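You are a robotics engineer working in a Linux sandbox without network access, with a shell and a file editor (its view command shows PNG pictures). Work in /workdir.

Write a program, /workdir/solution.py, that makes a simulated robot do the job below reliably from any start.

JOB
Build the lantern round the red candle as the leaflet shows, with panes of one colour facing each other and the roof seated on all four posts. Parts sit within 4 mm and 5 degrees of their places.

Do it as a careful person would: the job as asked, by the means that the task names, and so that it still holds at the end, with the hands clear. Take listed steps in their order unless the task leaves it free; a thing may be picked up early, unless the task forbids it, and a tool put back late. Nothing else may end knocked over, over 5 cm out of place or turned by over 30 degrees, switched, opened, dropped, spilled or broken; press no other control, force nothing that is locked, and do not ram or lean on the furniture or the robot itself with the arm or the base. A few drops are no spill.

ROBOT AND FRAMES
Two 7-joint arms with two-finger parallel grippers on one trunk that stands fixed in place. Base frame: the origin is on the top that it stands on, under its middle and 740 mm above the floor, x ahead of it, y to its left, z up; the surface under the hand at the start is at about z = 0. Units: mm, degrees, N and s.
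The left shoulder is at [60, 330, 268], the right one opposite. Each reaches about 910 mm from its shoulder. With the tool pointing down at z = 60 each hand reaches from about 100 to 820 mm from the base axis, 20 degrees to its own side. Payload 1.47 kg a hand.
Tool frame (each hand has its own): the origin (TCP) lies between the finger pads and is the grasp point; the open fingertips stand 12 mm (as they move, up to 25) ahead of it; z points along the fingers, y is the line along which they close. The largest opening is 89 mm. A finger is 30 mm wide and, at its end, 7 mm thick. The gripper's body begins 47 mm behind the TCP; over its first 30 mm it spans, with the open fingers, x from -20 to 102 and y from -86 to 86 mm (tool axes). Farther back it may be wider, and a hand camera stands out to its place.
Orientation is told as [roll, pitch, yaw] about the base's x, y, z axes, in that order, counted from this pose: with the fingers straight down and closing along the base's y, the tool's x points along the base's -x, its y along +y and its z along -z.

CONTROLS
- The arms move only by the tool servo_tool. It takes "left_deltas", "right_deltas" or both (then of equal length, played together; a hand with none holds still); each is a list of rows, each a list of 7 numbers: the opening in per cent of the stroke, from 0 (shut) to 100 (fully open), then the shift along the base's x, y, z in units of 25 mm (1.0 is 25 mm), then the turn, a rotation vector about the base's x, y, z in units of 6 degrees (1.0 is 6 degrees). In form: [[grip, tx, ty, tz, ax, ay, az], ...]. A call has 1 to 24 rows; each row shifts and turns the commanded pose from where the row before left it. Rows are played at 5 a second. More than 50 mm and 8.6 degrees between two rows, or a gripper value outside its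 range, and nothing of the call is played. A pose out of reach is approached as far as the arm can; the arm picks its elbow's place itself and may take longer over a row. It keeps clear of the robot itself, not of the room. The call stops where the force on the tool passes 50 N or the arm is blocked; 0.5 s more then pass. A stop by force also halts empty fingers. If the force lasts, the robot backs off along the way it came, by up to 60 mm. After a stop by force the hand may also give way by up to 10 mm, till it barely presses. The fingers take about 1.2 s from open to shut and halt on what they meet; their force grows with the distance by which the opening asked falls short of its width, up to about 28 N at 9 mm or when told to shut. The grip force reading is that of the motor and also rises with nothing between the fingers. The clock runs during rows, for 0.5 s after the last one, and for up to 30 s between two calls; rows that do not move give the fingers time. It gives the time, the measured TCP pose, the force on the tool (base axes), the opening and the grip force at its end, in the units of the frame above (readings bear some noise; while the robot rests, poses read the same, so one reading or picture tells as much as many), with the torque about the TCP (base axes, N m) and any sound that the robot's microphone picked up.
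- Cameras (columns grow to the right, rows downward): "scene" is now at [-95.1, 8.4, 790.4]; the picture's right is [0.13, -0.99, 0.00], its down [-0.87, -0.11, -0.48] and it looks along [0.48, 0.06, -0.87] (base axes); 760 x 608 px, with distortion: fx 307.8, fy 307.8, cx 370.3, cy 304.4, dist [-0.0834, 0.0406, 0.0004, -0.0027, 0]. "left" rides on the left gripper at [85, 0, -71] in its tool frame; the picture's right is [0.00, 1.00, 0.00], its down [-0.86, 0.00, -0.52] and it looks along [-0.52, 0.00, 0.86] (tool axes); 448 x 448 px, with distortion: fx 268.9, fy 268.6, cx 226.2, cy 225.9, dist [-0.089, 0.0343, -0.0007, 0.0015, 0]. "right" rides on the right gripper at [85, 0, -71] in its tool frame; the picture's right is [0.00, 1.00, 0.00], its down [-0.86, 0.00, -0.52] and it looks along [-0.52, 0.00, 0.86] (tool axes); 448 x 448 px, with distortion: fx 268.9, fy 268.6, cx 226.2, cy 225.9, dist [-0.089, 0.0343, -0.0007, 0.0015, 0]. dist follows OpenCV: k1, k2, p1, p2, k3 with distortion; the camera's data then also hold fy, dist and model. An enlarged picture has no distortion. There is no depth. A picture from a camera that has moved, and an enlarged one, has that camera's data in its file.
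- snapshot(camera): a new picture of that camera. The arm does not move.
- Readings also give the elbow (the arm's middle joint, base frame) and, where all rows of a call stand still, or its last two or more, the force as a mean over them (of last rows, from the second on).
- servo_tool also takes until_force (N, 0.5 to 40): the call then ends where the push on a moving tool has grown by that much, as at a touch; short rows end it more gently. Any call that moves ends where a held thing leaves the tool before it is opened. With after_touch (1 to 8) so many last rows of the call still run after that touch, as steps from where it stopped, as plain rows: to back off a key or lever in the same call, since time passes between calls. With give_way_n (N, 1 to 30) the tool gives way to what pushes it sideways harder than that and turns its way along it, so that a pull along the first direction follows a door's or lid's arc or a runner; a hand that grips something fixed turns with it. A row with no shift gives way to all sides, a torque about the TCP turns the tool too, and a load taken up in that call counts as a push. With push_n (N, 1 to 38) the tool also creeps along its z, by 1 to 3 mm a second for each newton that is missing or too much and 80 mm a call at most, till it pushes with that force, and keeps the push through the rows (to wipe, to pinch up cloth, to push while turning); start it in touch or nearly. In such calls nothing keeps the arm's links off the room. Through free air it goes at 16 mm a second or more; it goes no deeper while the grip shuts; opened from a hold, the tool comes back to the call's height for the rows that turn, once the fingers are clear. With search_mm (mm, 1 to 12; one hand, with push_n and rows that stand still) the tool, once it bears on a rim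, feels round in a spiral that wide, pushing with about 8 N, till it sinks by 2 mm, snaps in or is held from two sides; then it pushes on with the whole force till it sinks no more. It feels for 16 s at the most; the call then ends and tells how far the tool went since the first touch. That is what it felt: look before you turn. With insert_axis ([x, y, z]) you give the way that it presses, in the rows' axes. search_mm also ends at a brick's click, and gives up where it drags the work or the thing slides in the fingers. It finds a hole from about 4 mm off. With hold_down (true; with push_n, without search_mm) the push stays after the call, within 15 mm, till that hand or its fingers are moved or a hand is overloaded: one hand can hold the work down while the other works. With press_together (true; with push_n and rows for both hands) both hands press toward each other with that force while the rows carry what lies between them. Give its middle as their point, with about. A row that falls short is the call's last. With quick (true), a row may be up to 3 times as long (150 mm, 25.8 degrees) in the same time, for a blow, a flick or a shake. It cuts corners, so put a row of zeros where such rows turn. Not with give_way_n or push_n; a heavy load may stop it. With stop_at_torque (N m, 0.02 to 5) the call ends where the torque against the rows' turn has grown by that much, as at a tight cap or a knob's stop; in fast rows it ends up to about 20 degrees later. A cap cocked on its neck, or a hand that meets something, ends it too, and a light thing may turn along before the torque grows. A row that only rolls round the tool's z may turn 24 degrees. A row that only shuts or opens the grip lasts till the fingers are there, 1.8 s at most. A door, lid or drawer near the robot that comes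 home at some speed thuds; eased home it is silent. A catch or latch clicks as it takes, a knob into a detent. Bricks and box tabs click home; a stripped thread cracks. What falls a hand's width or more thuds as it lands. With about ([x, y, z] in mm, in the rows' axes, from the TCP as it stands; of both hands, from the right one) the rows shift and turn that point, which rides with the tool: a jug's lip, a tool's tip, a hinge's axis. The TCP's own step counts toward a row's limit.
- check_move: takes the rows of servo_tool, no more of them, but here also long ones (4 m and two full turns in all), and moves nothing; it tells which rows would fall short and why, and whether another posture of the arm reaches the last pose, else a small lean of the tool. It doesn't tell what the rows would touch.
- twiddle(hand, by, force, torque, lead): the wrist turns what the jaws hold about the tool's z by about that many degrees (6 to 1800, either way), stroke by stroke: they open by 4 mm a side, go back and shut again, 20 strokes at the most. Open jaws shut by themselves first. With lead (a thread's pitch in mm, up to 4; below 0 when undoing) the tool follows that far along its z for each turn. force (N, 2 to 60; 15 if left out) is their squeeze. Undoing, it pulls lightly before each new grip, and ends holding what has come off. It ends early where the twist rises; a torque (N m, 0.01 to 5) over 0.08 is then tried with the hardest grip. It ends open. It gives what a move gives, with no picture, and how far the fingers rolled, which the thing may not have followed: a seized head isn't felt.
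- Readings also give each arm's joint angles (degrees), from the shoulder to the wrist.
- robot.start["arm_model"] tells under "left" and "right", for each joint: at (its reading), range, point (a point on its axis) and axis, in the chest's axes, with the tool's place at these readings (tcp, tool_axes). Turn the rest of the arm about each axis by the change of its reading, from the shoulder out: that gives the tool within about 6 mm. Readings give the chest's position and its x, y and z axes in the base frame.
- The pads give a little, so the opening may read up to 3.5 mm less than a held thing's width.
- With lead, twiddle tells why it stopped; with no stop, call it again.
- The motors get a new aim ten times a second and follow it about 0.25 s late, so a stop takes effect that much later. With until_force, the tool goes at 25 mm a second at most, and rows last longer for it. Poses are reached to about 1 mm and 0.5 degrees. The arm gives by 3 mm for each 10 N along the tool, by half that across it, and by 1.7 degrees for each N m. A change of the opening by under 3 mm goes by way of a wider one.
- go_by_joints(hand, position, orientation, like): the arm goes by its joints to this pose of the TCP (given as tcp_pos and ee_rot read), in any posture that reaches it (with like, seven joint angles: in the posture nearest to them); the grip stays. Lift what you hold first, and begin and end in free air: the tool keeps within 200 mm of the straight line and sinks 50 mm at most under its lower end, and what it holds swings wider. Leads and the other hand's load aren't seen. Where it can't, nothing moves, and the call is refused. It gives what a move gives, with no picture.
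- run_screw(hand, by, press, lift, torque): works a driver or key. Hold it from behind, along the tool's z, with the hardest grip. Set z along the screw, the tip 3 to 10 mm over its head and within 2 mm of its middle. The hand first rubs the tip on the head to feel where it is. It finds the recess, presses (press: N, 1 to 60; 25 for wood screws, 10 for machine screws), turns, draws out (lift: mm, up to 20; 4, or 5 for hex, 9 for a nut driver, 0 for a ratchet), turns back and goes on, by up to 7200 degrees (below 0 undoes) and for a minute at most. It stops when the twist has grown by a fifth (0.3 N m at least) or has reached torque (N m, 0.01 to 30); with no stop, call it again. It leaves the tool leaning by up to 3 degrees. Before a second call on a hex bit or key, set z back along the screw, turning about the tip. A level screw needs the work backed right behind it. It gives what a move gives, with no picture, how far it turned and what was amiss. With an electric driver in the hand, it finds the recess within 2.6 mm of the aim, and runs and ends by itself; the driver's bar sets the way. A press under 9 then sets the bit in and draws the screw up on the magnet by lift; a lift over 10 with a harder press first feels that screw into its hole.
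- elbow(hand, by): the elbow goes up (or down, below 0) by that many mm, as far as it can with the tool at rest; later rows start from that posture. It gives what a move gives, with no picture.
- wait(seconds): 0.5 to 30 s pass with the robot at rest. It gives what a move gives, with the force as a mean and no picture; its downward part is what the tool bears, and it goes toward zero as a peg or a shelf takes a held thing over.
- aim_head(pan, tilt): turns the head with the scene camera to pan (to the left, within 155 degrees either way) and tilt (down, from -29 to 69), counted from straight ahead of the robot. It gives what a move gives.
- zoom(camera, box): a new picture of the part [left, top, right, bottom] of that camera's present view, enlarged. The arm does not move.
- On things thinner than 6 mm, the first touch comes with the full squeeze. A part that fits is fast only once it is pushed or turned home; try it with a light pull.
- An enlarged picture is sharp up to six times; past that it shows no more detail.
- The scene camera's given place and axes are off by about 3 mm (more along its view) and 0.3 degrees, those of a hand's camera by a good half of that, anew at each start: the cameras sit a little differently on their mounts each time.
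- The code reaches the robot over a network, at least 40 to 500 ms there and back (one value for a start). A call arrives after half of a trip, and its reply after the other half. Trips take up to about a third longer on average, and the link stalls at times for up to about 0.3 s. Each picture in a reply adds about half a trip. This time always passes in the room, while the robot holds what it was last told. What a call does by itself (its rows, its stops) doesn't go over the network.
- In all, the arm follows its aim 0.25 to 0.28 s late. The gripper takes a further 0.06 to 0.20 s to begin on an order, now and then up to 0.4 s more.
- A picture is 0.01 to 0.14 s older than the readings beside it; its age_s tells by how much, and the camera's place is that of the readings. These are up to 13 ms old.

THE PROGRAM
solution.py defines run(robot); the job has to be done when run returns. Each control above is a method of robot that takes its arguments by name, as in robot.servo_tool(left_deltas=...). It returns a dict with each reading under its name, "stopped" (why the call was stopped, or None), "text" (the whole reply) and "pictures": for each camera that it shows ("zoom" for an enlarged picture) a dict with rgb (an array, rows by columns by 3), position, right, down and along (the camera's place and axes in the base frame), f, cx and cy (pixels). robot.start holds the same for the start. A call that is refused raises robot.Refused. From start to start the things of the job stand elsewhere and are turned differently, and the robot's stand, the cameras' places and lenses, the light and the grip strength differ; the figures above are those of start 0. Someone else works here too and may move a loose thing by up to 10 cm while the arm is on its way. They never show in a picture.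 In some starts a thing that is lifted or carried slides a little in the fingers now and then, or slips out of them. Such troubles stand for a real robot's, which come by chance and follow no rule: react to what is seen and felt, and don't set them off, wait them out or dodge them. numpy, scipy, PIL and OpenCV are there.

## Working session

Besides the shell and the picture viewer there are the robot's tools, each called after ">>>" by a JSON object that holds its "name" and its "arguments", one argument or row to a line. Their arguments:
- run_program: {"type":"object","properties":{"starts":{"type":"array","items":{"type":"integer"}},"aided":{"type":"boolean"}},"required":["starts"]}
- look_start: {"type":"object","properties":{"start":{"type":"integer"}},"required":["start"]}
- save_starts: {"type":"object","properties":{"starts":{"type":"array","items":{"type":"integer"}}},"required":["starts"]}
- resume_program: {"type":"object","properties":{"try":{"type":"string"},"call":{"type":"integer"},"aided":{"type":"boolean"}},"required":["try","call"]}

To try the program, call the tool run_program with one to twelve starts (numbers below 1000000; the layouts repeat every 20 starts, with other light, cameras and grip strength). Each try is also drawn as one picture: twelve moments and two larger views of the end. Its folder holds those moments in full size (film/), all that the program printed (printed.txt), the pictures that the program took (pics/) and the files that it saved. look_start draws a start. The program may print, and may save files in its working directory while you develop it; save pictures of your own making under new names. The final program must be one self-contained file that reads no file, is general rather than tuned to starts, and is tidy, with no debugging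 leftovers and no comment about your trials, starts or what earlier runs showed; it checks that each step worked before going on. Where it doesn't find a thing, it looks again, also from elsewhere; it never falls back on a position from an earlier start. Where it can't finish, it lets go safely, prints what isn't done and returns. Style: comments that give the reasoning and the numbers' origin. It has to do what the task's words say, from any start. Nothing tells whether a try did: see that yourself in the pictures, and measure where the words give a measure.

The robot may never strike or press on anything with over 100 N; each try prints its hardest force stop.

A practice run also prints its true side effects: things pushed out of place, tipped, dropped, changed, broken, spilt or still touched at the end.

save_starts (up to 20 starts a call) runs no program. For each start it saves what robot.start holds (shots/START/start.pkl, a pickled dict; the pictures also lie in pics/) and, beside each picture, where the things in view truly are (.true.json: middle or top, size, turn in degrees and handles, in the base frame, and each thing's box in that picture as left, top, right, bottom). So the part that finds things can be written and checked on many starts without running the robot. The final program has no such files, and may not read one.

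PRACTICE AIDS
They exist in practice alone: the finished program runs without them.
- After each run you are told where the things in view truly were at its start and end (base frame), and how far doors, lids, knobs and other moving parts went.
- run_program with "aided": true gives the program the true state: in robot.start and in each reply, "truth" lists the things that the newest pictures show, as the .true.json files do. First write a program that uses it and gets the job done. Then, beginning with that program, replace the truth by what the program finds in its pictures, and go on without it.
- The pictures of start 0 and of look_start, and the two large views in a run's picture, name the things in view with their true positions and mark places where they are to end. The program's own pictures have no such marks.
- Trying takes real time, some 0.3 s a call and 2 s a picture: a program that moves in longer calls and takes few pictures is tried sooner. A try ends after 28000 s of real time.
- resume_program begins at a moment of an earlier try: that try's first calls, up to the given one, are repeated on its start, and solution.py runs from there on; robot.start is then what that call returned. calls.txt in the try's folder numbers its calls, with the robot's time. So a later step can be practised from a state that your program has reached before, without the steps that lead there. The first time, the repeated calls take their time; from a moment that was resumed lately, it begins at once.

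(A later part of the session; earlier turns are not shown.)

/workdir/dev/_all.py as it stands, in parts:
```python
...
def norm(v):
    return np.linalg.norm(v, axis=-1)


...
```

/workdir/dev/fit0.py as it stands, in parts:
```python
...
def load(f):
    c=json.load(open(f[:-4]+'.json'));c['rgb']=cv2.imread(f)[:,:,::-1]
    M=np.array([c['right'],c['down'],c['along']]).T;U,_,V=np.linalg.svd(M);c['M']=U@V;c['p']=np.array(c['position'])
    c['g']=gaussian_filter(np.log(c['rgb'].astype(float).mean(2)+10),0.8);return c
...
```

>>> {"name": "run_program", "arguments": {
  "starts": [61,62,63,64,65,66,67,68,69,70],
  "aided": false
}}

```text
start 61: the program ran to its end; ended at 845 s after 485 calls; force stops 0; side effects: none; picture: runs/041_start61/film.png
truly, at the start (base frame, mm): lantern foot middle [238.0, -70.0, 12.0], turned -34.0 degrees; pillar candle middle [258.0, 91.0, 40.0], turned 104.0 degrees; grooved post middle [416.0, 308.0, 83.0], turned 95.0 degrees; grooved post middle [421.0, 254.0, 83.0], turned -175.0 degrees; grooved post middle [426.0, 199.0, 83.0], turned 5.0 degrees; grooved post middle [431.0, 144.0, 83.0], turned -175.0 degrees; amber pane middle [430.0, -264.0, 68.0], turned 5.0 degrees; frosted pane middle [434.0, -308.0, 68.0], turned 5.0 degrees; amber pane middle [442.0, -396.0, 68.0], turned 5.0 degrees; frosted pane middle [438.0, -348.0, 68.0], turned 5.0 degrees; lantern roof middle [213.0, -287.0, 33.0], turned 56.0 degrees; pane block middle [436.0, -328.0, 15.0], turned -85.0 degrees; leaflet middle [623.0, -19.0, 133.0], turned -93.0 degrees; wooden lid middle [638.0, 370.0, 79.0], turned -96.0 degrees; post block middle [424.0, 226.0, 15.0], turned -85.0 degrees; candle middle [638.0, 370.0, 40.0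], turned -96.0 degrees
truly, at the end (base frame, mm): lantern foot middle [238.0, -70.0, 12.0], turned -34.0 degrees; pillar candle middle [238.0, -71.0, 56.0], turned 97.0 degrees; grooved post middle [251.0, -136.0, 83.0], turned 56.0 degrees; grooved post middle [225.0, -3.0, 83.0], turned -124.0 degrees; grooved post middle [171.0, -83.0, 83.0], turned -34.0 degrees; grooved post middle [304.0, -57.0, 83.0], turned 146.0 degrees; amber pane middle [210.0, -109.0, 84.0], turned -34.0 degrees; frosted pane middle [198.0, -43.0, 84.0], turned 56.0 degrees; amber pane middle [265.0, -30.0, 84.0], turned -33.0 degrees; frosted pane middle [278.0, -96.0, 84.0], turned 56.0 degrees; lantern roof middle [238.0, -70.0, 181.0], turned 56.0 degrees; pane block middle [436.0, -328.0, 15.0], turned -85.0 degrees; wooden lid middle [638.0, 370.0, 79.0], turned -96.0 degrees; post block middle [424.0, 226.0, 15.0], turned -85.0 degrees
The lantern is built.

start 62: the program ran to its end; ended at 765 s after 496 calls; force stops 0; side effects: none; picture: runs/041_start62/film.png
truly, at the start (base frame, mm): lantern foot middle [429.0, 8.0, 12.0], turned -84.0 degrees; pillar candle middle [250.0, -118.0, 40.0], turned 34.0 degrees; grooved post middle [346.0, 389.0, 83.0], turned 98.0 degrees; grooved post middle [354.0, 335.0, 83.0], turned -172.0 degrees; grooved post middle [362.0, 280.0, 83.0], turned 8.0 degrees; grooved post middle [370.0, 226.0, 83.0], turned -172.0 degrees; amber pane middle [451.0, -167.0, 68.0], turned 5.0 degrees; frosted pane middle [455.0, -211.0, 68.0], turned 5.0 degrees; amber pane middle [463.0, -298.0, 68.0], turned 5.0 degrees; frosted pane middle [458.0, -251.0, 68.0], turned 5.0 degrees; lantern roof middle [256.0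, 90.0, 33.0], turned 70.0 degrees; pane block middle [457.0, -231.0, 15.0], turned -85.0 degrees; leaflet middle [637.0, 0.0, 133.0], turned -90.0 degrees; post block middle [358.0, 308.0, 15.0], turned -82.0 degrees; wooden lid middle [638.0, 420.0, 79.0], turned -96.0 degrees; candle middle [638.0, 420.0, 40.0], turned -96.0 degrees
truly, at the end (base frame, mm): lantern foot middle [429.0, 8.0, 12.0], turned -84.0 degrees; pillar candle middle [430.0, 8.0, 56.0], turned 35.0 degrees; grooved post middle [482.0, -35.0, 83.0], turned 96.0 degrees; grooved post middle [377.0, 50.0, 83.0], turned -84.0 degrees; grooved post middle [387.0, -45.0, 83.0], turned 6.0 degrees; grooved post middle [472.0, 60.0, 83.0], turned -174.0 degrees; amber pane middle [424.0, 55.0, 84.0], turned 5.0 degrees; frosted pane middle [478.0, 12.0, 84.0], turned 96.0 degrees; amber pane middle [435.0, -41.0, 84.0], turned 6.0 degrees; frosted pane middle [382.0, 2.0, 84.0], turned 96.0 degrees; lantern roof middle [430.0, 8.0, 181.0], turned 96.0 degrees; post block middle [358.0, 308.0, 15.0], turned -82.0 degrees; wooden lid middle [638.0, 420.0, 79.0], turned -96.0 degrees
Trouble: the roof isn't where it was.
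The lantern is built.

start 63: the program ran to its end; ended at 867 s after 544 calls; force stops 0; side effects: none; picture: runs/041_start63/film.png
truly, at the start (base frame, mm): lantern foot middle [413.0, 142.0, 12.0], turned -2.0 degrees; pillar candle middle [266.0, 159.0, 40.0], turned 131.0 degrees; grooved post middle [361.0, 465.0, 83.0], turned 109.0 degrees; grooved post middle [379.0, 413.0, 83.0], turned -161.0 degrees; grooved post middle [397.0, 361.0, 83.0], turned 19.0 degrees; grooved post middle [415.0, 309.0, 83.0], turned -161.0 degrees; amber pane middle [452.0, -109.0, 68.0], turned -1.0 degrees; frosted pane middle [451.0, -153.0, 68.0], turned -1.0 degrees; amber pane middle [449.0, -241.0, 68.0], turned -1.0 degrees; frosted pane middle [450.0, -194.0, 68.0], turned -1.0 degrees; lantern roof middle [194.0, 5.0, 33.0], turned -150.0 degrees; wooden lid middle [638.0, 520.0, 79.0], turned -96.0 degrees; post block middle [388.0, 387.0, 15.0], turned -71.0 degrees; candle middle [638.0, 520.0, 40.0], turned -96.0 degrees; wooden lid middle [663.0, 615.0, 79.0], turned -82.0 degrees; leaflet middle [632.0, 111.0, 133.0], turned -90.0 degrees
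truly, at the end (base frame, mm): lantern foot middle [413.0, 142.0, 12.0], turned -2.0 degrees; pillar candle middle [412.0, 143.0, 56.0], turned 133.0 degrees; grooved post middle [459.0, 93.0, 83.0], turned 88.0 degrees; grooved post middle [366.0, 191.0, 83.0], turned -91.0 degrees; grooved post middle [364.0, 95.0, 83.0], turned -3.0 degrees; grooved post middle [462.0, 189.0, 83.0], turned 178.0 degrees; frosted pane middle [365.0, 144.0, 84.0], turned 89.0 degrees; lantern roof middle [412.0, 142.0, 181.0], turned 178.0 degrees; post block middle [388.0, 387.0, 15.0], turned -71.0 degrees; wooden lid middle [638.0, 520.0, 79.0], turned -96.0 degrees
Trouble: the pane has slipped out of the fingers.
The lantern is built.

start 64: the program ran to its end; ended at 993 s after 581 calls; force stops 0; side effects: none; picture: runs/041_start64/film.png
truly, at the start (base frame, mm): lantern foot middle [403.0, -181.0, 12.0], turned -95.0 degrees; pillar candle middle [142.0, -218.0, 40.0], turned -9.0 degrees; grooved post middle [369.0, 185.0, 83.0], turned 76.0 degrees; grooved post middle [356.0, 132.0, 83.0], turned 166.0 degrees; grooved post middle [343.0, 78.0, 83.0], turned -14.0 degrees; grooved post middle [330.0, 25.0, 83.0], turned 166.0 degrees; amber pane middle [408.0, -356.0, 68.0], turned -4.0 degrees; frosted pane middle [404.0, -399.0, 68.0], turned -4.0 degrees; amber pane middle [398.0, -487.0, 68.0], turned -4.0 degrees; frosted pane middle [401.0, -440.0, 68.0], turned -4.0 degrees; pane block middle [403.0, -420.0, 15.0], turned -94.0 degrees; leaflet middle [614.0, -184.0, 133.0], turned -92.0 degrees; post block middle [350.0, 105.0, 15.0], turned -104.0 degrees; wooden lid middle [638.0, 220.0, 79.0], turned -96.0 degrees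; candle middle [638.0, 220.0, 40.0], turned -96.0 degrees
truly, at the end (base frame, mm): lantern foot middle [403.0, -181.0, 12.0], turned -95.0 degrees; pillar candle middle [403.0, -181.0, 56.0], turned -1.0 degrees; grooved post middle [447.0, -233.0, 83.0], turned 85.0 degrees; grooved post middle [359.0, -129.0, 83.0], turned -95.0 degrees; grooved post middle [351.0, -224.0, 83.0], turned -4.0 degrees; grooved post middle [455.0, -137.0, 83.0], turned 175.0 degrees; amber pane middle [400.0, -229.0, 84.0], turned -5.0 degrees; frosted pane middle [355.0, -177.0, 84.0], turned 85.0 degrees; lantern roof middle [404.0, -182.0, 181.0], turned 85.0 degrees; pane block middle [403.0, -420.0, 15.0], turned -94.0 degrees
Trouble: the candle isn't where it was.
The lantern is built.

start 65: the program ran to its end; ended at 834 s after 470 calls; force stops 0; side effects: none; picture: runs/041_start65/film.png
truly, at the start (base frame, mm): lantern foot middle [348.0, 14.0, 12.0], turned 6.0 degrees; pillar candle middle [257.0, 243.0, 40.0], turned -4.0 degrees; grooved post middle [344.0, 288.0, 83.0], turned 127.0 degrees; grooved post middle [377.0, 244.0, 83.0], turned -143.0 degrees; grooved post middle [410.0, 200.0, 83.0], turned 37.0 degrees; grooved post middle [444.0, 157.0, 83.0], turned -143.0 degrees; amber pane middle [454.0, -205.0, 68.0], turned 0.0 degrees; frosted pane middle [454.0, -249.0, 68.0], turned 0.0 degrees; amber pane middle [453.0, -337.0, 68.0], turned 0.0 degrees; frosted pane middle [453.0, -289.0, 68.0], turned 0.0 degrees; lantern roof middle [163.0, -101.0, 33.0], turned 40.0 degrees; pane block middle [454.0, -269.0, 15.0], turned -90.0 degrees; post block middle [394.0, 222.0, 15.0], turned -53.0 degrees; leaflet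 middle [626.0, -14.0, 133.0], turned -90.0 degrees
truly, at the end (base frame, mm): lantern foot middle [348.0, 14.0, 12.0], turned 6.0 degrees; pillar candle middle [349.0, 13.0, 56.0], turned -3.0 degrees; grooved post middle [401.0, -29.0, 83.0], turned 97.0 degrees; grooved post middle [296.0, 57.0, 83.0], turned -84.0 degrees; grooved post middle [306.0, -39.0, 83.0], turned 6.0 degrees; grooved post middle [391.0, 67.0, 83.0], turned -173.0 degrees; amber pane middle [343.0, 62.0, 84.0], turned 6.0 degrees; frosted pane middle [301.0, 9.0, 84.0], turned 96.0 degrees; amber pane middle [354.0, -34.0, 84.0], turned 6.0 degrees; lantern roof middle [349.0, 14.0, 181.0], turned 6.0 degrees; pane block middle [454.0, -269.0, 15.0], turned -90.0 degrees; wooden lid middle [638.0, 420.0, 79.0], turned -96.0 degrees; post block middle [394.0, 222.0, 15.0], turned -53.0 degrees
The lantern is built.

start 66: the program ran to its end; ended at 757 s after 513 calls; force stops 0; side effects: none; picture: runs/041_start66/film.png
truly, at the start (base frame, mm): lantern foot middle [357.0, 42.0, 12.0], turned 171.0 degrees; pillar candle middle [191.0, 126.0, 40.0], turned 150.0 degrees; grooved post middle [370.0, 356.0, 83.0], turned 109.0 degrees; grooved post middle [388.0, 304.0, 83.0], turned -161.0 degrees; grooved post middle [406.0, 252.0, 83.0], turned 19.0 degrees; grooved post middle [424.0, 200.0, 83.0], turned -161.0 degrees; amber pane middle [387.0, -222.0, 68.0], turned 1.0 degrees; frosted pane middle [388.0, -266.0, 68.0], turned 1.0 degrees; amber pane middle [389.0, -354.0, 68.0], turned 1.0 degrees; frosted pane middle [388.0, -307.0, 68.0], turned 1.0 degrees; lantern roof middle [211.0, -219.0, 33.0], turned 125.0 degrees; leaflet middle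 [609.0, 55.0, 133.0], turned -91.0 degrees; post block middle [397.0, 278.0, 15.0], turned -71.0 degrees; pane block middle [388.0, -286.0, 15.0], turned -89.0 degrees; wooden lid middle [638.0, 420.0, 79.0], turned -96.0 degrees; candle middle [638.0, 420.0, 40.0], turned -96.0 degrees
truly, at the end (base frame, mm): lantern foot middle [357.0, 42.0, 12.0], turned 171.0 degrees; pillar candle middle [357.0, 43.0, 56.0], turned 135.0 degrees; grooved post middle [397.0, -12.0, 83.0], turned 82.0 degrees; grooved post middle [316.0, 97.0, 83.0], turned -98.0 degrees; grooved post middle [302.0, 2.0, 83.0], turned -10.0 degrees; grooved post middle [411.0, 82.0, 83.0], turned 170.0 degrees; amber pane middle [363.0, 90.0, 84.0], turned -9.0 degrees; frosted pane middle [310.0, 50.0, 84.0], turned 81.0 degrees; lantern roof middle [357.0, 42.0, 181.0], turned 172.0 degrees; pane block middle [388.0, -287.0, 15.0], turned -89.0 degrees; post block middle [397.0, 278.0, 15.0], turned -71.0 degrees; wooden lid middle [638.0, 420.0, 79.0], turned -96.0 degrees
The lantern is built.

start 67: the program ran to its end; ended at 796 s after 495 calls; force stops 0; side effects: none; picture: runs/041_start67/film.png
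truly, at the start (base frame, mm): lantern foot middle [220.0, 72.0, 12.0], turned 35.0 degrees; pillar candle middle [205.0, 274.0, 40.0], turned -90.0 degrees; grooved post middle [308.0, 376.0, 83.0], turned 116.0 degrees; grooved post middle [332.0, 326.0, 83.0], turned -154.0 degrees; grooved post middle [355.0, 277.0, 83.0], turned 26.0 degrees; grooved post middle [379.0, 227.0, 83.0], turned -154.0 degrees; amber pane middle [336.0, -116.0, 68.0], turned -12.0 degrees; frosted pane middle [327.0, -159.0, 68.0], turned -12.0 degrees; amber pane middle [308.0, -245.0, 68.0], turned -12.0 degrees; frosted pane middle [318.0, -199.0, 68.0], turned -12.0 degrees; lantern roof middle [147.0, -194.0, 33.0], turned -174.0 degrees; leaflet middle [537.0, 50.0, 133.0], turned -90.0 degrees; pane block middle [323.0, -179.0, 15.0], turned -102.0 degrees; post block middle [344.0, 302.0, 15.0], turned -64.0 degrees; wooden lid middle [538.0, 470.0, 79.0], turned -96.0 degrees; candle middle [538.0, 470.0, 40.0], turned -96.0 degrees
truly, at the end (base frame, mm): lantern foot middle [220.0, 72.0, 12.0], turned 35.0 degrees; pillar candle middle [220.0, 71.0, 56.0], turned -77.0 degrees; grooved post middle [153.0, 84.0, 83.0], turned -55.0 degrees; grooved post middle [286.0, 60.0, 83.0], turned 125.0 degrees; grooved post middle [208.0, 5.0, 83.0], turned 35.0 degrees; grooved post middle [232.0, 139.0, 83.0], turned -144.0 degrees; amber pane middle [181.0, 44.0, 84.0], turned -55.0 degrees; amber pane middle [258.0, 100.0, 84.0], turned -55.0 degrees; frosted pane middle [247.0, 33.0, 84.0], turned 35.0 degrees; lantern roof middle [220.0, 72.0, 181.0], turned 125.0 degrees; wooden lid middle [538.0, 470.0, 79.0], turned -96.0 degrees; post block middle [344.0, 302.0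, 15.0], turned -64.0 degrees; wooden lid middle [563.0, 565.0, 79.0], turned -82.0 degrees; candle middle [538.0, 470.0, 40.0], turned -96.0 degrees; candle middle [563.0, 565.0, 40.0], turned -82.0 degrees
The lantern is built.

start 68: the program ran to its end; ended at 659 s after 481 calls; force stops 0; side effects: none; picture: runs/041_start68/film.png
truly, at the start (base frame, mm): lantern foot middle [427.0, 41.0, 12.0], turned -96.0 degrees; pillar candle middle [375.0, -97.0, 40.0], turned -123.0 degrees; grooved post middle [472.0, 377.0, 83.0], turned 77.0 degrees; grooved post middle [460.0, 323.0, 83.0], turned 167.0 degrees; grooved post middle [447.0, 270.0, 83.0], turned -13.0 degrees; grooved post middle [435.0, 216.0, 83.0], turned 167.0 degrees; amber pane middle [436.0, -217.0, 68.0], turned 1.0 degrees; frosted pane middle [437.0, -261.0, 68.0], turned 1.0 degrees; amber pane middle [438.0, -349.0, 68.0], turned 1.0 degrees; frosted pane middle [438.0, -301.0, 68.0], turned 1.0 degrees; lantern roof middle [172.0, -175.0, 33.0], turned -133.0 degrees; post block middle [453.0, 297.0, 15.0], turned -103.0 degrees; pane block middle [437.0, -281.0, 15.0], turned -89.0 degrees; leaflet middle [637.0, 0.0, 133.0], turned -90.0 degrees; wooden lid middle [638.0, 420.0, 79.0], turned -96.0 degrees; candle middle [638.0, 420.0, 40.0], turned -96.0 degrees
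truly, at the end (base frame, mm): lantern foot middle [427.0, 41.0, 12.0], turned -96.0 degrees; pillar candle middle [428.0, 40.0, 56.0], turned -134.0 degrees; grooved post middle [469.0, -13.0, 83.0], turned 84.0 degrees; grooved post middle [384.0, 94.0, 83.0], turned -95.0 degrees; grooved post middle [374.0, -2.0, 83.0], turned -6.0 degrees; grooved post middle [480.0, 83.0, 83.0], turned 174.0 degrees; amber pane middle [432.0, 88.0, 84.0], turned -6.0 degrees; frosted pane middle [379.0, 45.0, 84.0], turned 84.0 degrees; lantern roof middle [427.0, 41.0, 181.0], turned -96.0 degrees; post block middle [453.0, 296.0, 15.0], turned -103.0 degrees; pane block middle [437.0, -281.0, 15.0], turned -89.0 degrees; wooden lid middle [638.0, 420.0, 79.0], turned -96.0 degrees
The lantern is built.

start 69: the program ran to its end; ended at 750 s after 520 calls; force stops 0; side effects: none; picture: runs/041_start69/film.png
truly, at the start (base frame, mm): lantern foot middle [339.0, 34.0, 12.0], turned -14.0 degrees; pillar candle middle [100.0, 93.0, 40.0], turned 11.0 degrees; grooved post middle [297.0, 371.0, 83.0], turned 88.0 degrees; grooved post middle [295.0, 316.0, 83.0], turned 178.0 degrees; grooved post middle [293.0, 261.0, 83.0], turned -2.0 degrees; grooved post middle [291.0, 206.0, 83.0], turned 178.0 degrees; amber pane middle [374.0, -145.0, 68.0], turned 1.0 degrees; frosted pane middle [374.0, -189.0, 68.0], turned 1.0 degrees; amber pane middle [376.0, -277.0, 68.0], turned 1.0 degrees; frosted pane middle [375.0, -230.0, 68.0], turned 1.0 degrees; lantern roof middle [179.0, -187.0, 33.0], turned 3.0 degrees; pane block middle [375.0, -210.0, 15.0], turned -89.0 degrees; post block middle [294.0, 288.0, 15.0], turned -92.0 degrees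; leaflet middle [555.0, -19.0, 133.0], turned -93.0 degrees; wooden lid middle [588.0, 420.0, 79.0], turned -96.0 degrees; candle middle [588.0, 420.0, 40.0], turned -96.0 degrees
truly, at the end (base frame, mm): lantern foot middle [339.0, 34.0, 12.0], turned -14.0 degrees; pillar candle middle [339.0, 34.0, 56.0], turned 22.0 degrees; grooved post middle [374.0, -25.0, 83.0], turned 77.0 degrees; grooved post middle [304.0, 92.0, 83.0], turned -104.0 degrees; grooved post middle [280.0, -1.0, 83.0], turned -16.0 degrees; grooved post middle [397.0, 68.0, 83.0], turned 166.0 degrees; amber pane middle [327.0, -14.0, 84.0], turned -14.0 degrees; frosted pane middle [385.0, 21.0, 84.0], turned 75.0 degrees; frosted pane middle [292.0, 45.0, 84.0], turned 76.0 degrees; lantern roof middle [339.0, 35.0, 181.0], turned 76.0 degrees; wooden lid middle [588.0, 420.0, 79.0], turned -96.0 degrees; post block middle [294.0, 288.0, 15.0], turned -92.0 degrees; wooden lid middle [613.0, 515.0, 79.0], turned -82.0 degrees; candle middle [588.0, 420.0, 40.0], turned -96.0 degrees; pane block middle [374.0, -210.0, 15.0], turned -89.0 degrees
The lantern is built.

start 70: the program ran to its end; ended at 922 s after 521 calls; force stops 0; side effects: none; picture: runs/041_start70/film.png
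truly, at the start (base frame, mm): lantern foot middle [287.0, 91.0, 12.0], turned 99.0 degrees; pillar candle middle [427.0, 141.0, 40.0], turned 4.0 degrees; grooved post middle [472.0, 465.0, 83.0], turned 64.0 degrees; grooved post middle [447.0, 416.0, 83.0], turned 154.0 degrees; grooved post middle [423.0, 366.0, 83.0], turned -26.0 degrees; grooved post middle [399.0, 317.0, 83.0], turned 154.0 degrees; amber pane middle [460.0, 26.0, 68.0], turned 3.0 degrees; frosted pane middle [462.0, -18.0, 68.0], turned 3.0 degrees; amber pane middle [466.0, -106.0, 68.0], turned 3.0 degrees; frosted pane middle [464.0, -58.0, 68.0], turned 3.0 degrees; lantern roof middle [296.0, -135.0, 33.0], turned 178.0 degrees; post block middle [435.0, 391.0, 15.0], turned -116.0 degrees; wooden lid middle [638.0, 520.0, 79.0], turned -96.0 degrees; pane block middle [463.0, -38.0, 15.0], turned -87.0 degrees; leaflet middle [637.0, 100.0, 133.0], turned -90.0 degrees; candle middle [638.0, 520.0, 40.0], turned -96.0 degrees
truly, at the end (base frame, mm): lantern foot middle [287.0, 91.0, 12.0], turned 99.0 degrees; pillar candle middle [286.0, 91.0, 56.0], turned -10.0 degrees; grooved post middle [232.0, 131.0, 83.0], turned -80.0 degrees; grooved post middle [341.0, 51.0, 83.0], turned 99.0 degrees; grooved post middle [247.0, 36.0, 83.0], turned 9.0 degrees; grooved post middle [327.0, 146.0, 83.0], turned -171.0 degrees; amber pane middle [279.0, 139.0, 84.0], turned 9.0 degrees; frosted pane middle [334.0, 99.0, 84.0], turned 99.0 degrees; frosted pane middle [240.0, 83.0, 84.0], turned 99.0 degrees; lantern roof middle [285.0, 92.0, 181.0], turned -171.0 degrees; post block middle [435.0, 391.0, 15.0], turned -116.0 degrees; wooden lid middle [638.0, 520.0, 79.0], turned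 -96.0 degrees
The lantern is built.
```

View /workdir/runs/041_start63/film.png

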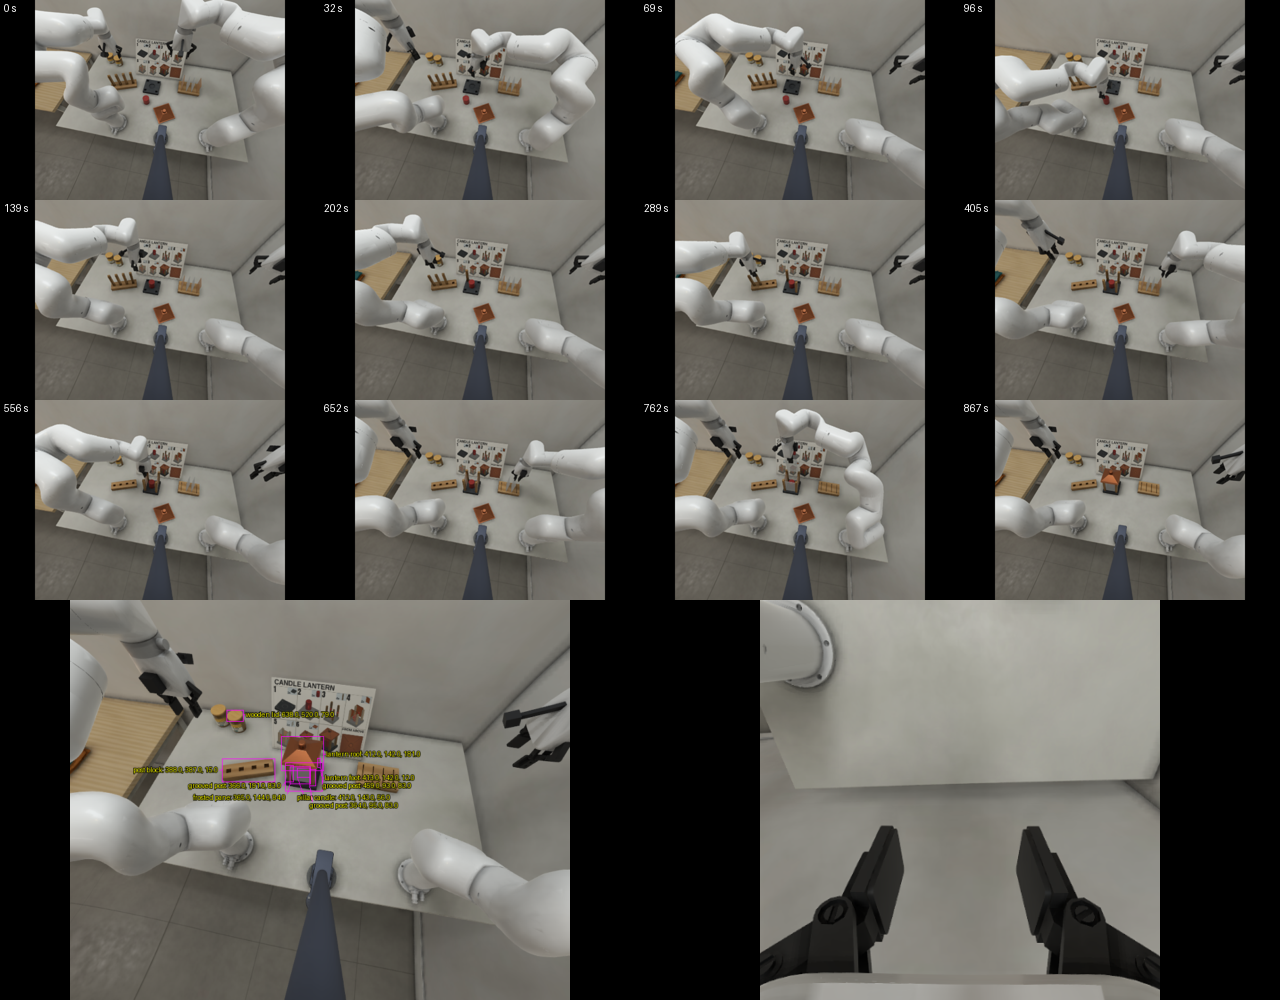

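```bash
cd /workdir; cp solution.py dev/solution_041.py; ls runs/041_start63 | head; ls runs/041_start63/film; cat runs/041_start63/printed.txt; ls runs/041_start63/pics | tail -8
```

```text
calls.txt
film
film.png
pics
printed.txt
solution.py
00_0s.png
01_32s.png
02_69s.png
03_96s.png
04_139s.png
05_202s.png
06_289s.png
07_405s.png
08_556s.png
09_652s.png
10_762s.png
11_867s.png
Trouble: the pane has slipped out of the fingers.
The lantern is built.
578_zoom.json
578_zoom.png
583_zoom.json
583_zoom.png
584_zoom.json
584_zoom.png
590_zoom.json
590_zoom.png
```

```bash
cd /workdir && tail -75 runs/041_start63/calls.txt | cut -c1-130; ls runs/041_start63/pics | grep png | tail -30 | tr '\n' ' '; cat dev/mont.py; grep -n "^def \|^class \|    def " src/60_build.py
```

```text
470 751.2 s servo_tool
471 753.0 s servo_tool
472 753.2 s zoom
473 753.6 s zoom
474 754.2 s zoom
475 754.8 s zoom
476 755.2 s zoom
477 757.0 s servo_tool
478 758.6 s servo_tool
479 760.9 s servo_tool
480 761.9 s servo_tool
481 764.3 s servo_tool
482 765.9 s servo_tool
483 771.2 s servo_tool
484 774.2 s servo_tool
485 776.0 s servo_tool
486 778.0 s servo_tool
487 779.8 s servo_tool
488 781.2 s servo_tool
489 786.3 s servo_tool
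490 787.8 s servo_tool
491 789.1 s servo_tool
492 789.4 s zoom
493 789.9 s zoom
494 790.4 s check_move
495 792.1 s servo_tool
496 793.9 s servo_tool
497 795.6 s servo_tool
498 797.4 s servo_tool
499 798.4 s servo_tool
500 798.6 s check_move
501 802.2 s servo_tool
502 802.5 s zoom
503 802.9 s zoom
504 803.4 s zoom
505 803.9 s zoom
506 804.4 s zoom
507 805.4 s check_move
508 805.7 s check_move
509 808.2 s servo_tool
510 809.6 s elbow
511 811.0 s servo_tool
512 812.2 s elbow
513 813.3 s elbow
514 817.0 s servo_tool
515 817.3 s zoom
516 820.5 s servo_tool
517 820.7 s zoom
518 824.0 s servo_tool
519 825.6 s servo_tool
520 827.7 s servo_tool
521 830.3 s servo_tool
522 830.6 s check_move
523 836.1 s servo_tool
524 837.1 s servo_tool
525 837.4 s zoom
526 838.0 s zoom
527 839.3 s servo_tool
528 844.0 s servo_tool
529 846.4 s servo_tool
530 846.7 s zoom
531 847.4 s zoom
532 849.3 s servo_tool
533 851.7 s servo_tool
534 854.3 s servo_tool
535 856.5 s servo_tool
536 858.4 s servo_tool
537 858.8 s zoom
538 859.3 s check_move
539 859.5 s check_move
540 861.5 s servo_tool
541 863.3 s servo_tool
542 864.5 s elbow
543 865.5 s servo_tool
544 866.8 s elbow
478_zoom.png 479_zoom.png 480_zoom.png 497_zoom.png 498_zoom.png 501_zoom.png 502_zoom.png 507_zoom.png 509_zoom.png 517_zoom.png 518_zoom.png 522_zoom.png 523_zoom.png 524_zoom.png 525_zoom.png 526_zoom.png 543_zoom.png 544_zoom.png 554_zoom.png 555_zoom.png 556_zoom.png 557_zoom.png 558_zoom.png 567_zoom.png 569_zoom.png 577_zoom.png 578_zoom.png 583_zoom.png 584_zoom.png 590_zoom.png import sys,cv2,numpy as np
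# usage: mont.py out cols scale files...
out,cols,sc=sys.argv[1],int(sys.argv[2]),float(sys.argv[3])
ims=[]
for f in sys.argv[4:]:
    im=cv2.imread(f); im=cv2.resize(im,None,fx=sc,fy=sc,interpolation=cv2.INTER_AREA if sc<1 else cv2.INTER_CUBIC)
    cv2.putText(im,'/'.join(f.split('/')[-1:]),(3,14),0,0.45,(0,255,255),1); ims.append(im)
H=max(i.shape[0] for i in ims);W=max(i.shape[1] for i in ims)
rows=(len(ims)+cols-1)//cols
o=np.zeros((rows*H,cols*W,3),np.uint8)
for k,i in enumerate(ims): o[k//cols*H:k//cols*H+i.shape[0],k%cols*W:k%cols*W+i.shape[1]]=i
cv2.imwrite(out,o)
10:def top_grips(depth, opening, width, turns, leans, rise=0.0, aside=0.0, cost=0):
17:def side_grips(yaws, holds, out, opening, width):
52:def squared(shape, hold):
62:def is_sideways(hold):
66:def meeting(giver, hold):
72:class Search:
76:    def __init__(self, play, doubt):
83:    def goes_in(self, offset, blur):
86:    def missed(self, offset):
89:    def best(self):
95:class Builder(Bench):
96:    def __init__(self, robot):
107:    def next_part(self):
110:    def next_colour(self):
113:    def targets(self, shape):
123:    def note_placed(self, key):
132:    def plan(self, shape, source):
140:        def to_lantern(arm, grip):
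143:        def to_partner(arm, grip):
146:        def to_table(arm, _):
177:    def grasp(self, arm, shape, source, grip, stop, height, sight):
180:        def hand_at(back):
214:    def take(self, shape, source, sight):
223:    def lift(self, arm):
237:    def sight_loose(self, arm, shape, guess, blockers):
249:    def fetch_loose(self, shape):
251:        def sight(arm, T):
265:    def drag(self, shape):
272:        def merit(shift):
300:    def fetch_post(self):
312:        def sight(arm, _):
321:    def fetch_pane(self):
334:    def fetch(self, shape):
362:    def carry(self, arm, targets):
375:    def hand_over(self, giver):
396:    def stow(self, arm):
422:    def let_go(self, arm):
428:    def feel_rim(self, arm, place):
441:    def check_hold(self, arm, felt=False):
472:    def align(self, arm, goal):
479:    def enter(self, arm, tip, hole, doubt, forces=(2.5, 8), depth=4.0):
485:        def hand_for(offset, z):
502:    def thread(self, arm, key, doubt):
513:    def thread_pane(self, arm, key, doubt):
534:    def set_down(self, arm, goal):
536:        def hand_for(z):
549:    def pat(self, arm, place):
566:    def is_seated(self, arm, key):
583:    def leans(self, key):
587:    def straighten(self, key):
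611:    def install(self, arm, key):
630:    def pass_on(self, arm):
644:    def survey(self):
660:    def inspect(self):
667:    def holder(self):
670:    def advance(self):
684:    def back_off(self):
704:    def attempt(self, action, *arguments):
728:    def build(self):
737:    def finish(self):
749:def run(robot):
```

```bash
cd /workdir && sed -n 560,760p src/60_build.py; python3 dev/mont.py /tmp/m.png 4 0.6 runs/041_start63/pics/{543,544,554,555,556,557,558,590}_zoom.png
```

```text
                break
        arm.shift_to(arm.aim + 20 * Z, stride=SLOW)
        arm.opening = 60
        arm.shift_to(arm.aim + 55 * Z)
        return abs(high) < 2.5

    def is_seated(self, arm, key):
        """Checks a part that has been let go in its place."""
        shape, place = key[0], self.place(key)
        if shape is PANE:
            seated = self.pat(arm, place)
            for corner in (key[1], key[1] + 1):
                self.measure_post(arm, corner)
            return seated
        blockers = self.built(but=key) + FOOT.placed(self.foot, -0.5)
        found = fit(shape, place, [arm.look(around(shape, place, 8))],
                    (1, 1, 1, 0.5, 0.5, shape is not CANDLE), blockers)
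        if shape is POST:
            seen = self.sight_post(arm, found.pose, 1)
            if seen is not None and abs(yaw_of(inv(place) @ seen)) > 20:
                return False
        return found.support > 0.5 and norm(at(found.pose) - at(place)) < 3.5

    def leans(self, key):
        """An upright post is seen within 1.3 mm of its place; the roof's sockets allow 1.5."""
        return key in self.placed and apart(self.placed[key], PLACES[key]) > 1.7

    def straighten(self, key):
        """A pane that is a tight fit can lever a post outward. Taken by its top, above the panes,
        and set upright, the post gives way at its lower end instead."""
        top = upright(self.foot @ self.placed[key])
        obstacles = self.obstacles(but=top)
        way, stops = self.choose([
            Way(cost + 25 * (arm not in self.busy) + 0.15 * abs(stop.yaw - arm.yaw), arm,
                [(Stop(shifted(stop.pose, 50 * Z), stop.yaw), self.cruise(arm)), (stop, 0)], grip)
            for arm in self.arms if arm.calibrated for grip in PINCHES
            for cost, stop in self.stops_at(arm, top @ grip.hand, grip.opening, obstacles)])
        if way is None:
            return
        arm, grip = way.arm, way.note
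        arm.opening = grip.opening
        self.go(arm, stops[:-1])
        self.refresh(arm, FOOT)
        top = upright(self.measure_post(arm, key[1]))
        if self.leans(key) and not arm.feel_to(at(top @ grip.hand), stride=3):
            arm.grip(0)
            arm.feel_to(at(self.place(key) @ grip.hand), force=8, stride=0.6)
            arm.grip(grip.opening)
            arm.draw_back(50)
            self.measure_post(arm, key[1])

    def install(self, arm, key):
        """Puts the part that the hand holds over its place into the lantern."""
        shape = arm.shape
        self.refresh(arm, FOOT, views=self.check_hold(arm))
        for doubt in (1, 1.3, 1.8, 2.4):
            self.feel_rim(arm, self.place(key))
            self.refresh(arm, FOOT, 2, self.check_hold(arm, felt=True))
            goal = (self.thread_pane if shape is PANE else self.thread)(arm, key, doubt)
            if goal is not None and self.set_down(arm, goal):
                break
            arm.shift_to(at(arm.pose) + Z * (ENTRIES[shape].rim + 20 - arm.lowest()), stride=SLOW)
        else:
            raise Trouble(f"the {NAMES[shape]} doesn't go into its place")
        self.let_go(arm)
        self.lost[shape] = at(self.place(key))
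        if not self.is_seated(arm, key):
            raise Trouble(f"the {NAMES[shape]} doesn't sit as it should")
        self.note_placed(key)

    def pass_on(self, arm):
        """Takes the held part a step on: into the lantern if this hand can, else toward a hand
        or a grip that can."""
        self.locate(FOOT)
        # A third try with the same grip would fare no better than the first two.
        self.tries += 1
        if self.tries <= 2 and is_sideways(arm.hold) and self.hand_over(arm):
            return None
        direct = self.tries <= 2 and arm.calibrated and tilt_of(arm.hold) < 40 and arm.held_width < 60
        key = self.carry(arm, [(0, T, key) for key, T in self.targets(arm.shape) if direct])
        return self.install(arm, key) if key else self.stow(arm)

    # -- the whole job

    def survey(self):
        self.locate(FOOT)
        kit = (POST_RACK, PANE_RACK, CANDLE, ROOF)
        for shape in kit:
            if shape not in self.where:
                self.recognise(shape, self.overview, self.scene)
        for shape in kit:
            if shape not in self.lost:
                self.locate(shape)
        for arm in self.arms[::-1]:
            if not arm.calibrated:
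                self.calibrate(arm)
        if not any(arm.calibrated for arm in self.arms):
            raise Trouble("no hand can get a good look at the foot")
        self.surveyed = True

    def inspect(self):
        """Measures the four posts, for the roof has to meet them all."""
        arm = self.watch(self.locate(FOOT), 270, 10, yaws=yaw_of(self.foot) + np.arange(0, 360, 90))
        self.refresh(arm, FOOT)
        for corner in range(4):
            self.measure_post(arm, corner)

    def holder(self):
        return next((arm for arm in self.arms if arm.shape), None)

    def advance(self):
        """Does the next step."""
        if not self.surveyed:
            self.survey()
        elif self.holder():
            self.pass_on(self.holder())
        else:
            if self.next_part() is ROOF and ROOF not in self.lost:
                self.inspect()
            for key in PLACES:
                if key[0] is POST and self.leans(key):
                    self.straighten(key)
            self.fetch(self.next_part())

    def back_off(self):
        """Out of whatever the hands are in: back along the fingers, and up. Beside a shoulder or
        the mast there may be no way on; then the hand edges toward the open table as it can."""
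        for arm in sorted(self.busy, key=lambda arm: bool(arm.shape)):
            if not arm.shape and tilt_of(arm.pose) > 5:
                with suppress(Trouble):
                    arm.draw_back(50)
            for _ in range(6):
                if arm.pose[2, 3] < self.cruise(arm):
                    top = Stop(at_height(arm.here().pose, self.cruise(arm)), arm.yaw)
                    arm.play(rows_between(arm.here(), top, arm.opening, 10))
                if self.way_aside(arm):
                    break
                outward = 40 * unit(([330, 150 * arm.sign, 0] - at(arm.pose)) * [1, 1, 0])
                for angle in sorted(range(-100, 101, 25), key=abs):
                    goal = shifted(arm.pose, apply(pose(yaw=angle), outward))
                    if arm.reaches([Stop(goal, arm.yaw)]):
                        arm.feel_to(at(goal), stride=4)
                        break

    def attempt(self, action, *arguments):
        """Runs a step; what goes wrong in it is noted for the next. True if nothing did."""
        try:
            action(*arguments)
            return True
        except (Trouble, Slipped, self.robot.Refused) as trouble:
            print(f"Trouble: {trouble}.")
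            if isinstance(trouble, Slipped):
                self.lost[trouble.shape] = trouble.place
            elif isinstance(trouble, OutOfReach):
                self.vain_searches += 1
            elif isinstance(trouble, Missing):
                self.vain_searches += 1
                if trouble.shape in LENGTH:
                    self.lost[trouble.shape] = at(self.where.get(trouble.shape, self.foot))
            elif isinstance(trouble, Moved):
                shape = trouble.shape
                if shape in LENGTH and shape in self.where and \
                        (shape in RACKS or not stands(shape, self.where[shape])):
                    self.lost[shape] = at(self.where.pop(shape))
                else:
                    self.stale.add(shape)
            return False

    def build(self):
        # A part takes two steps, or some six if it has to be picked up again and handed over.
        steps = most = 0
        while self.next_part() and steps < 16 and self.vain_searches < 3:
            if not self.attempt(self.advance):
                self.attempt(self.back_off)
            steps = 0 if len(self.placed) > most else steps + 1
            most = max(most, len(self.placed))

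    def finish(self):
        """Leaves the hands empty and out of the way, and tells what isn't done."""
        if self.holder() and not self.attempt(self.stow, self.holder()) and self.holder():
            self.attempt(self.holder().touch_down, 0)
            self.attempt(self.let_go, self.holder())
        self.attempt(self.back_off)
        for arm in list(self.busy):
            self.attempt(self.park, arm)
        missing = [NAMES[key[0]] for key in PLACES if key not in self.placed]
        print("Not in place: " + ", ".join(missing) + "." if missing else "The lantern is built.")


def run(robot):
    builder = Builder(robot)
    try:
        builder.build()
    finally:
        builder.finish()
```

View /tmp/m.png

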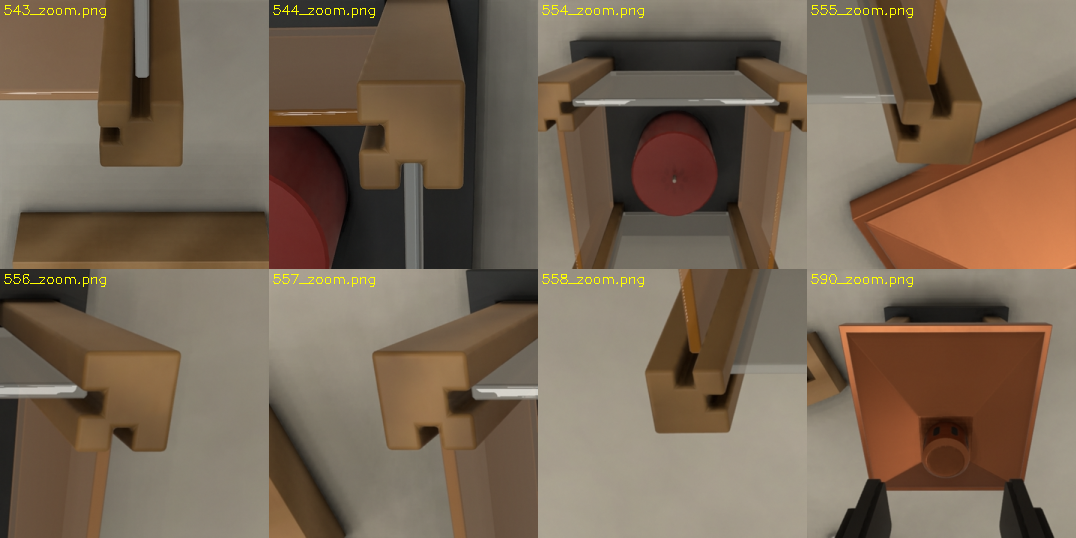

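```bash
cd /workdir && cat > dev/insp.py <<'E'
import sys,glob,json,os,cv2,numpy as np
# montage of the last inspection picture (first of the last five zooms in a row taken from one place)
run=sys.argv[1]; ims=[]
for d in sorted(glob.glob(f'runs/{run}_start*'),key=lambda s:int(s.split('start')[1])):
    js=sorted(glob.glob(d+'/pics/*_zoom.json'),key=lambda s:int(os.path.basename(s).split('_')[0]))
    P=[np.array(json.load(open(j))['position']) for j in js]
    pick=None
    for i in range(len(js)-4):
        if all(np.linalg.norm(P[i]-P[i+k])<1.5 for k in range(5)) and (i==0 or np.linalg.norm(P[i]-P[i-1])>1.5) and 300<P[i][2]<380: pick=i
    im=cv2.imread(js[pick].replace('.json','.png')); im=cv2.resize(im,(320,320),interpolation=cv2.INTER_AREA)
    cv2.putText(im,d.split('_')[-1]+' '+os.path.basename(js[pick])[:3]+'/'+os.path.basename(js[-1])[:3],(3,16),0,0.55,(0,255,255),1); ims.append(im)
while len(ims)%4: ims.append(np.zeros_like(ims[0]))
cv2.imwrite('/tmp/insp.png',np.vstack([np.hstack(ims[i:i+4]) for i in range(0,len(ims),4)]))
E
python3 dev/insp.py 041; cat runs/041_start63/pics/554_zoom.json | head -c 600; for s in 61 62 63 64 65 66 67 68 69 70; do echo "$s: $(grep -ci 'thud\|sound' runs/041_start$s/calls.txt)"; done
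```

```text
{"position": [486.9, 141.2, 339.3], "right": [-0.0259, -0.9997, -0.0004], "down": [-0.8549, 0.0219, 0.5183], "along": [-0.5181, 0.0137, -0.8552], "f": 735.4, "cx": 232.5, "cy": 485.9, "age_s": 0.078}61: 0
62: 0
63: 0
64: 0
65: 0
66: 0
67: 0
68: 0
69: 0
70: 0
```

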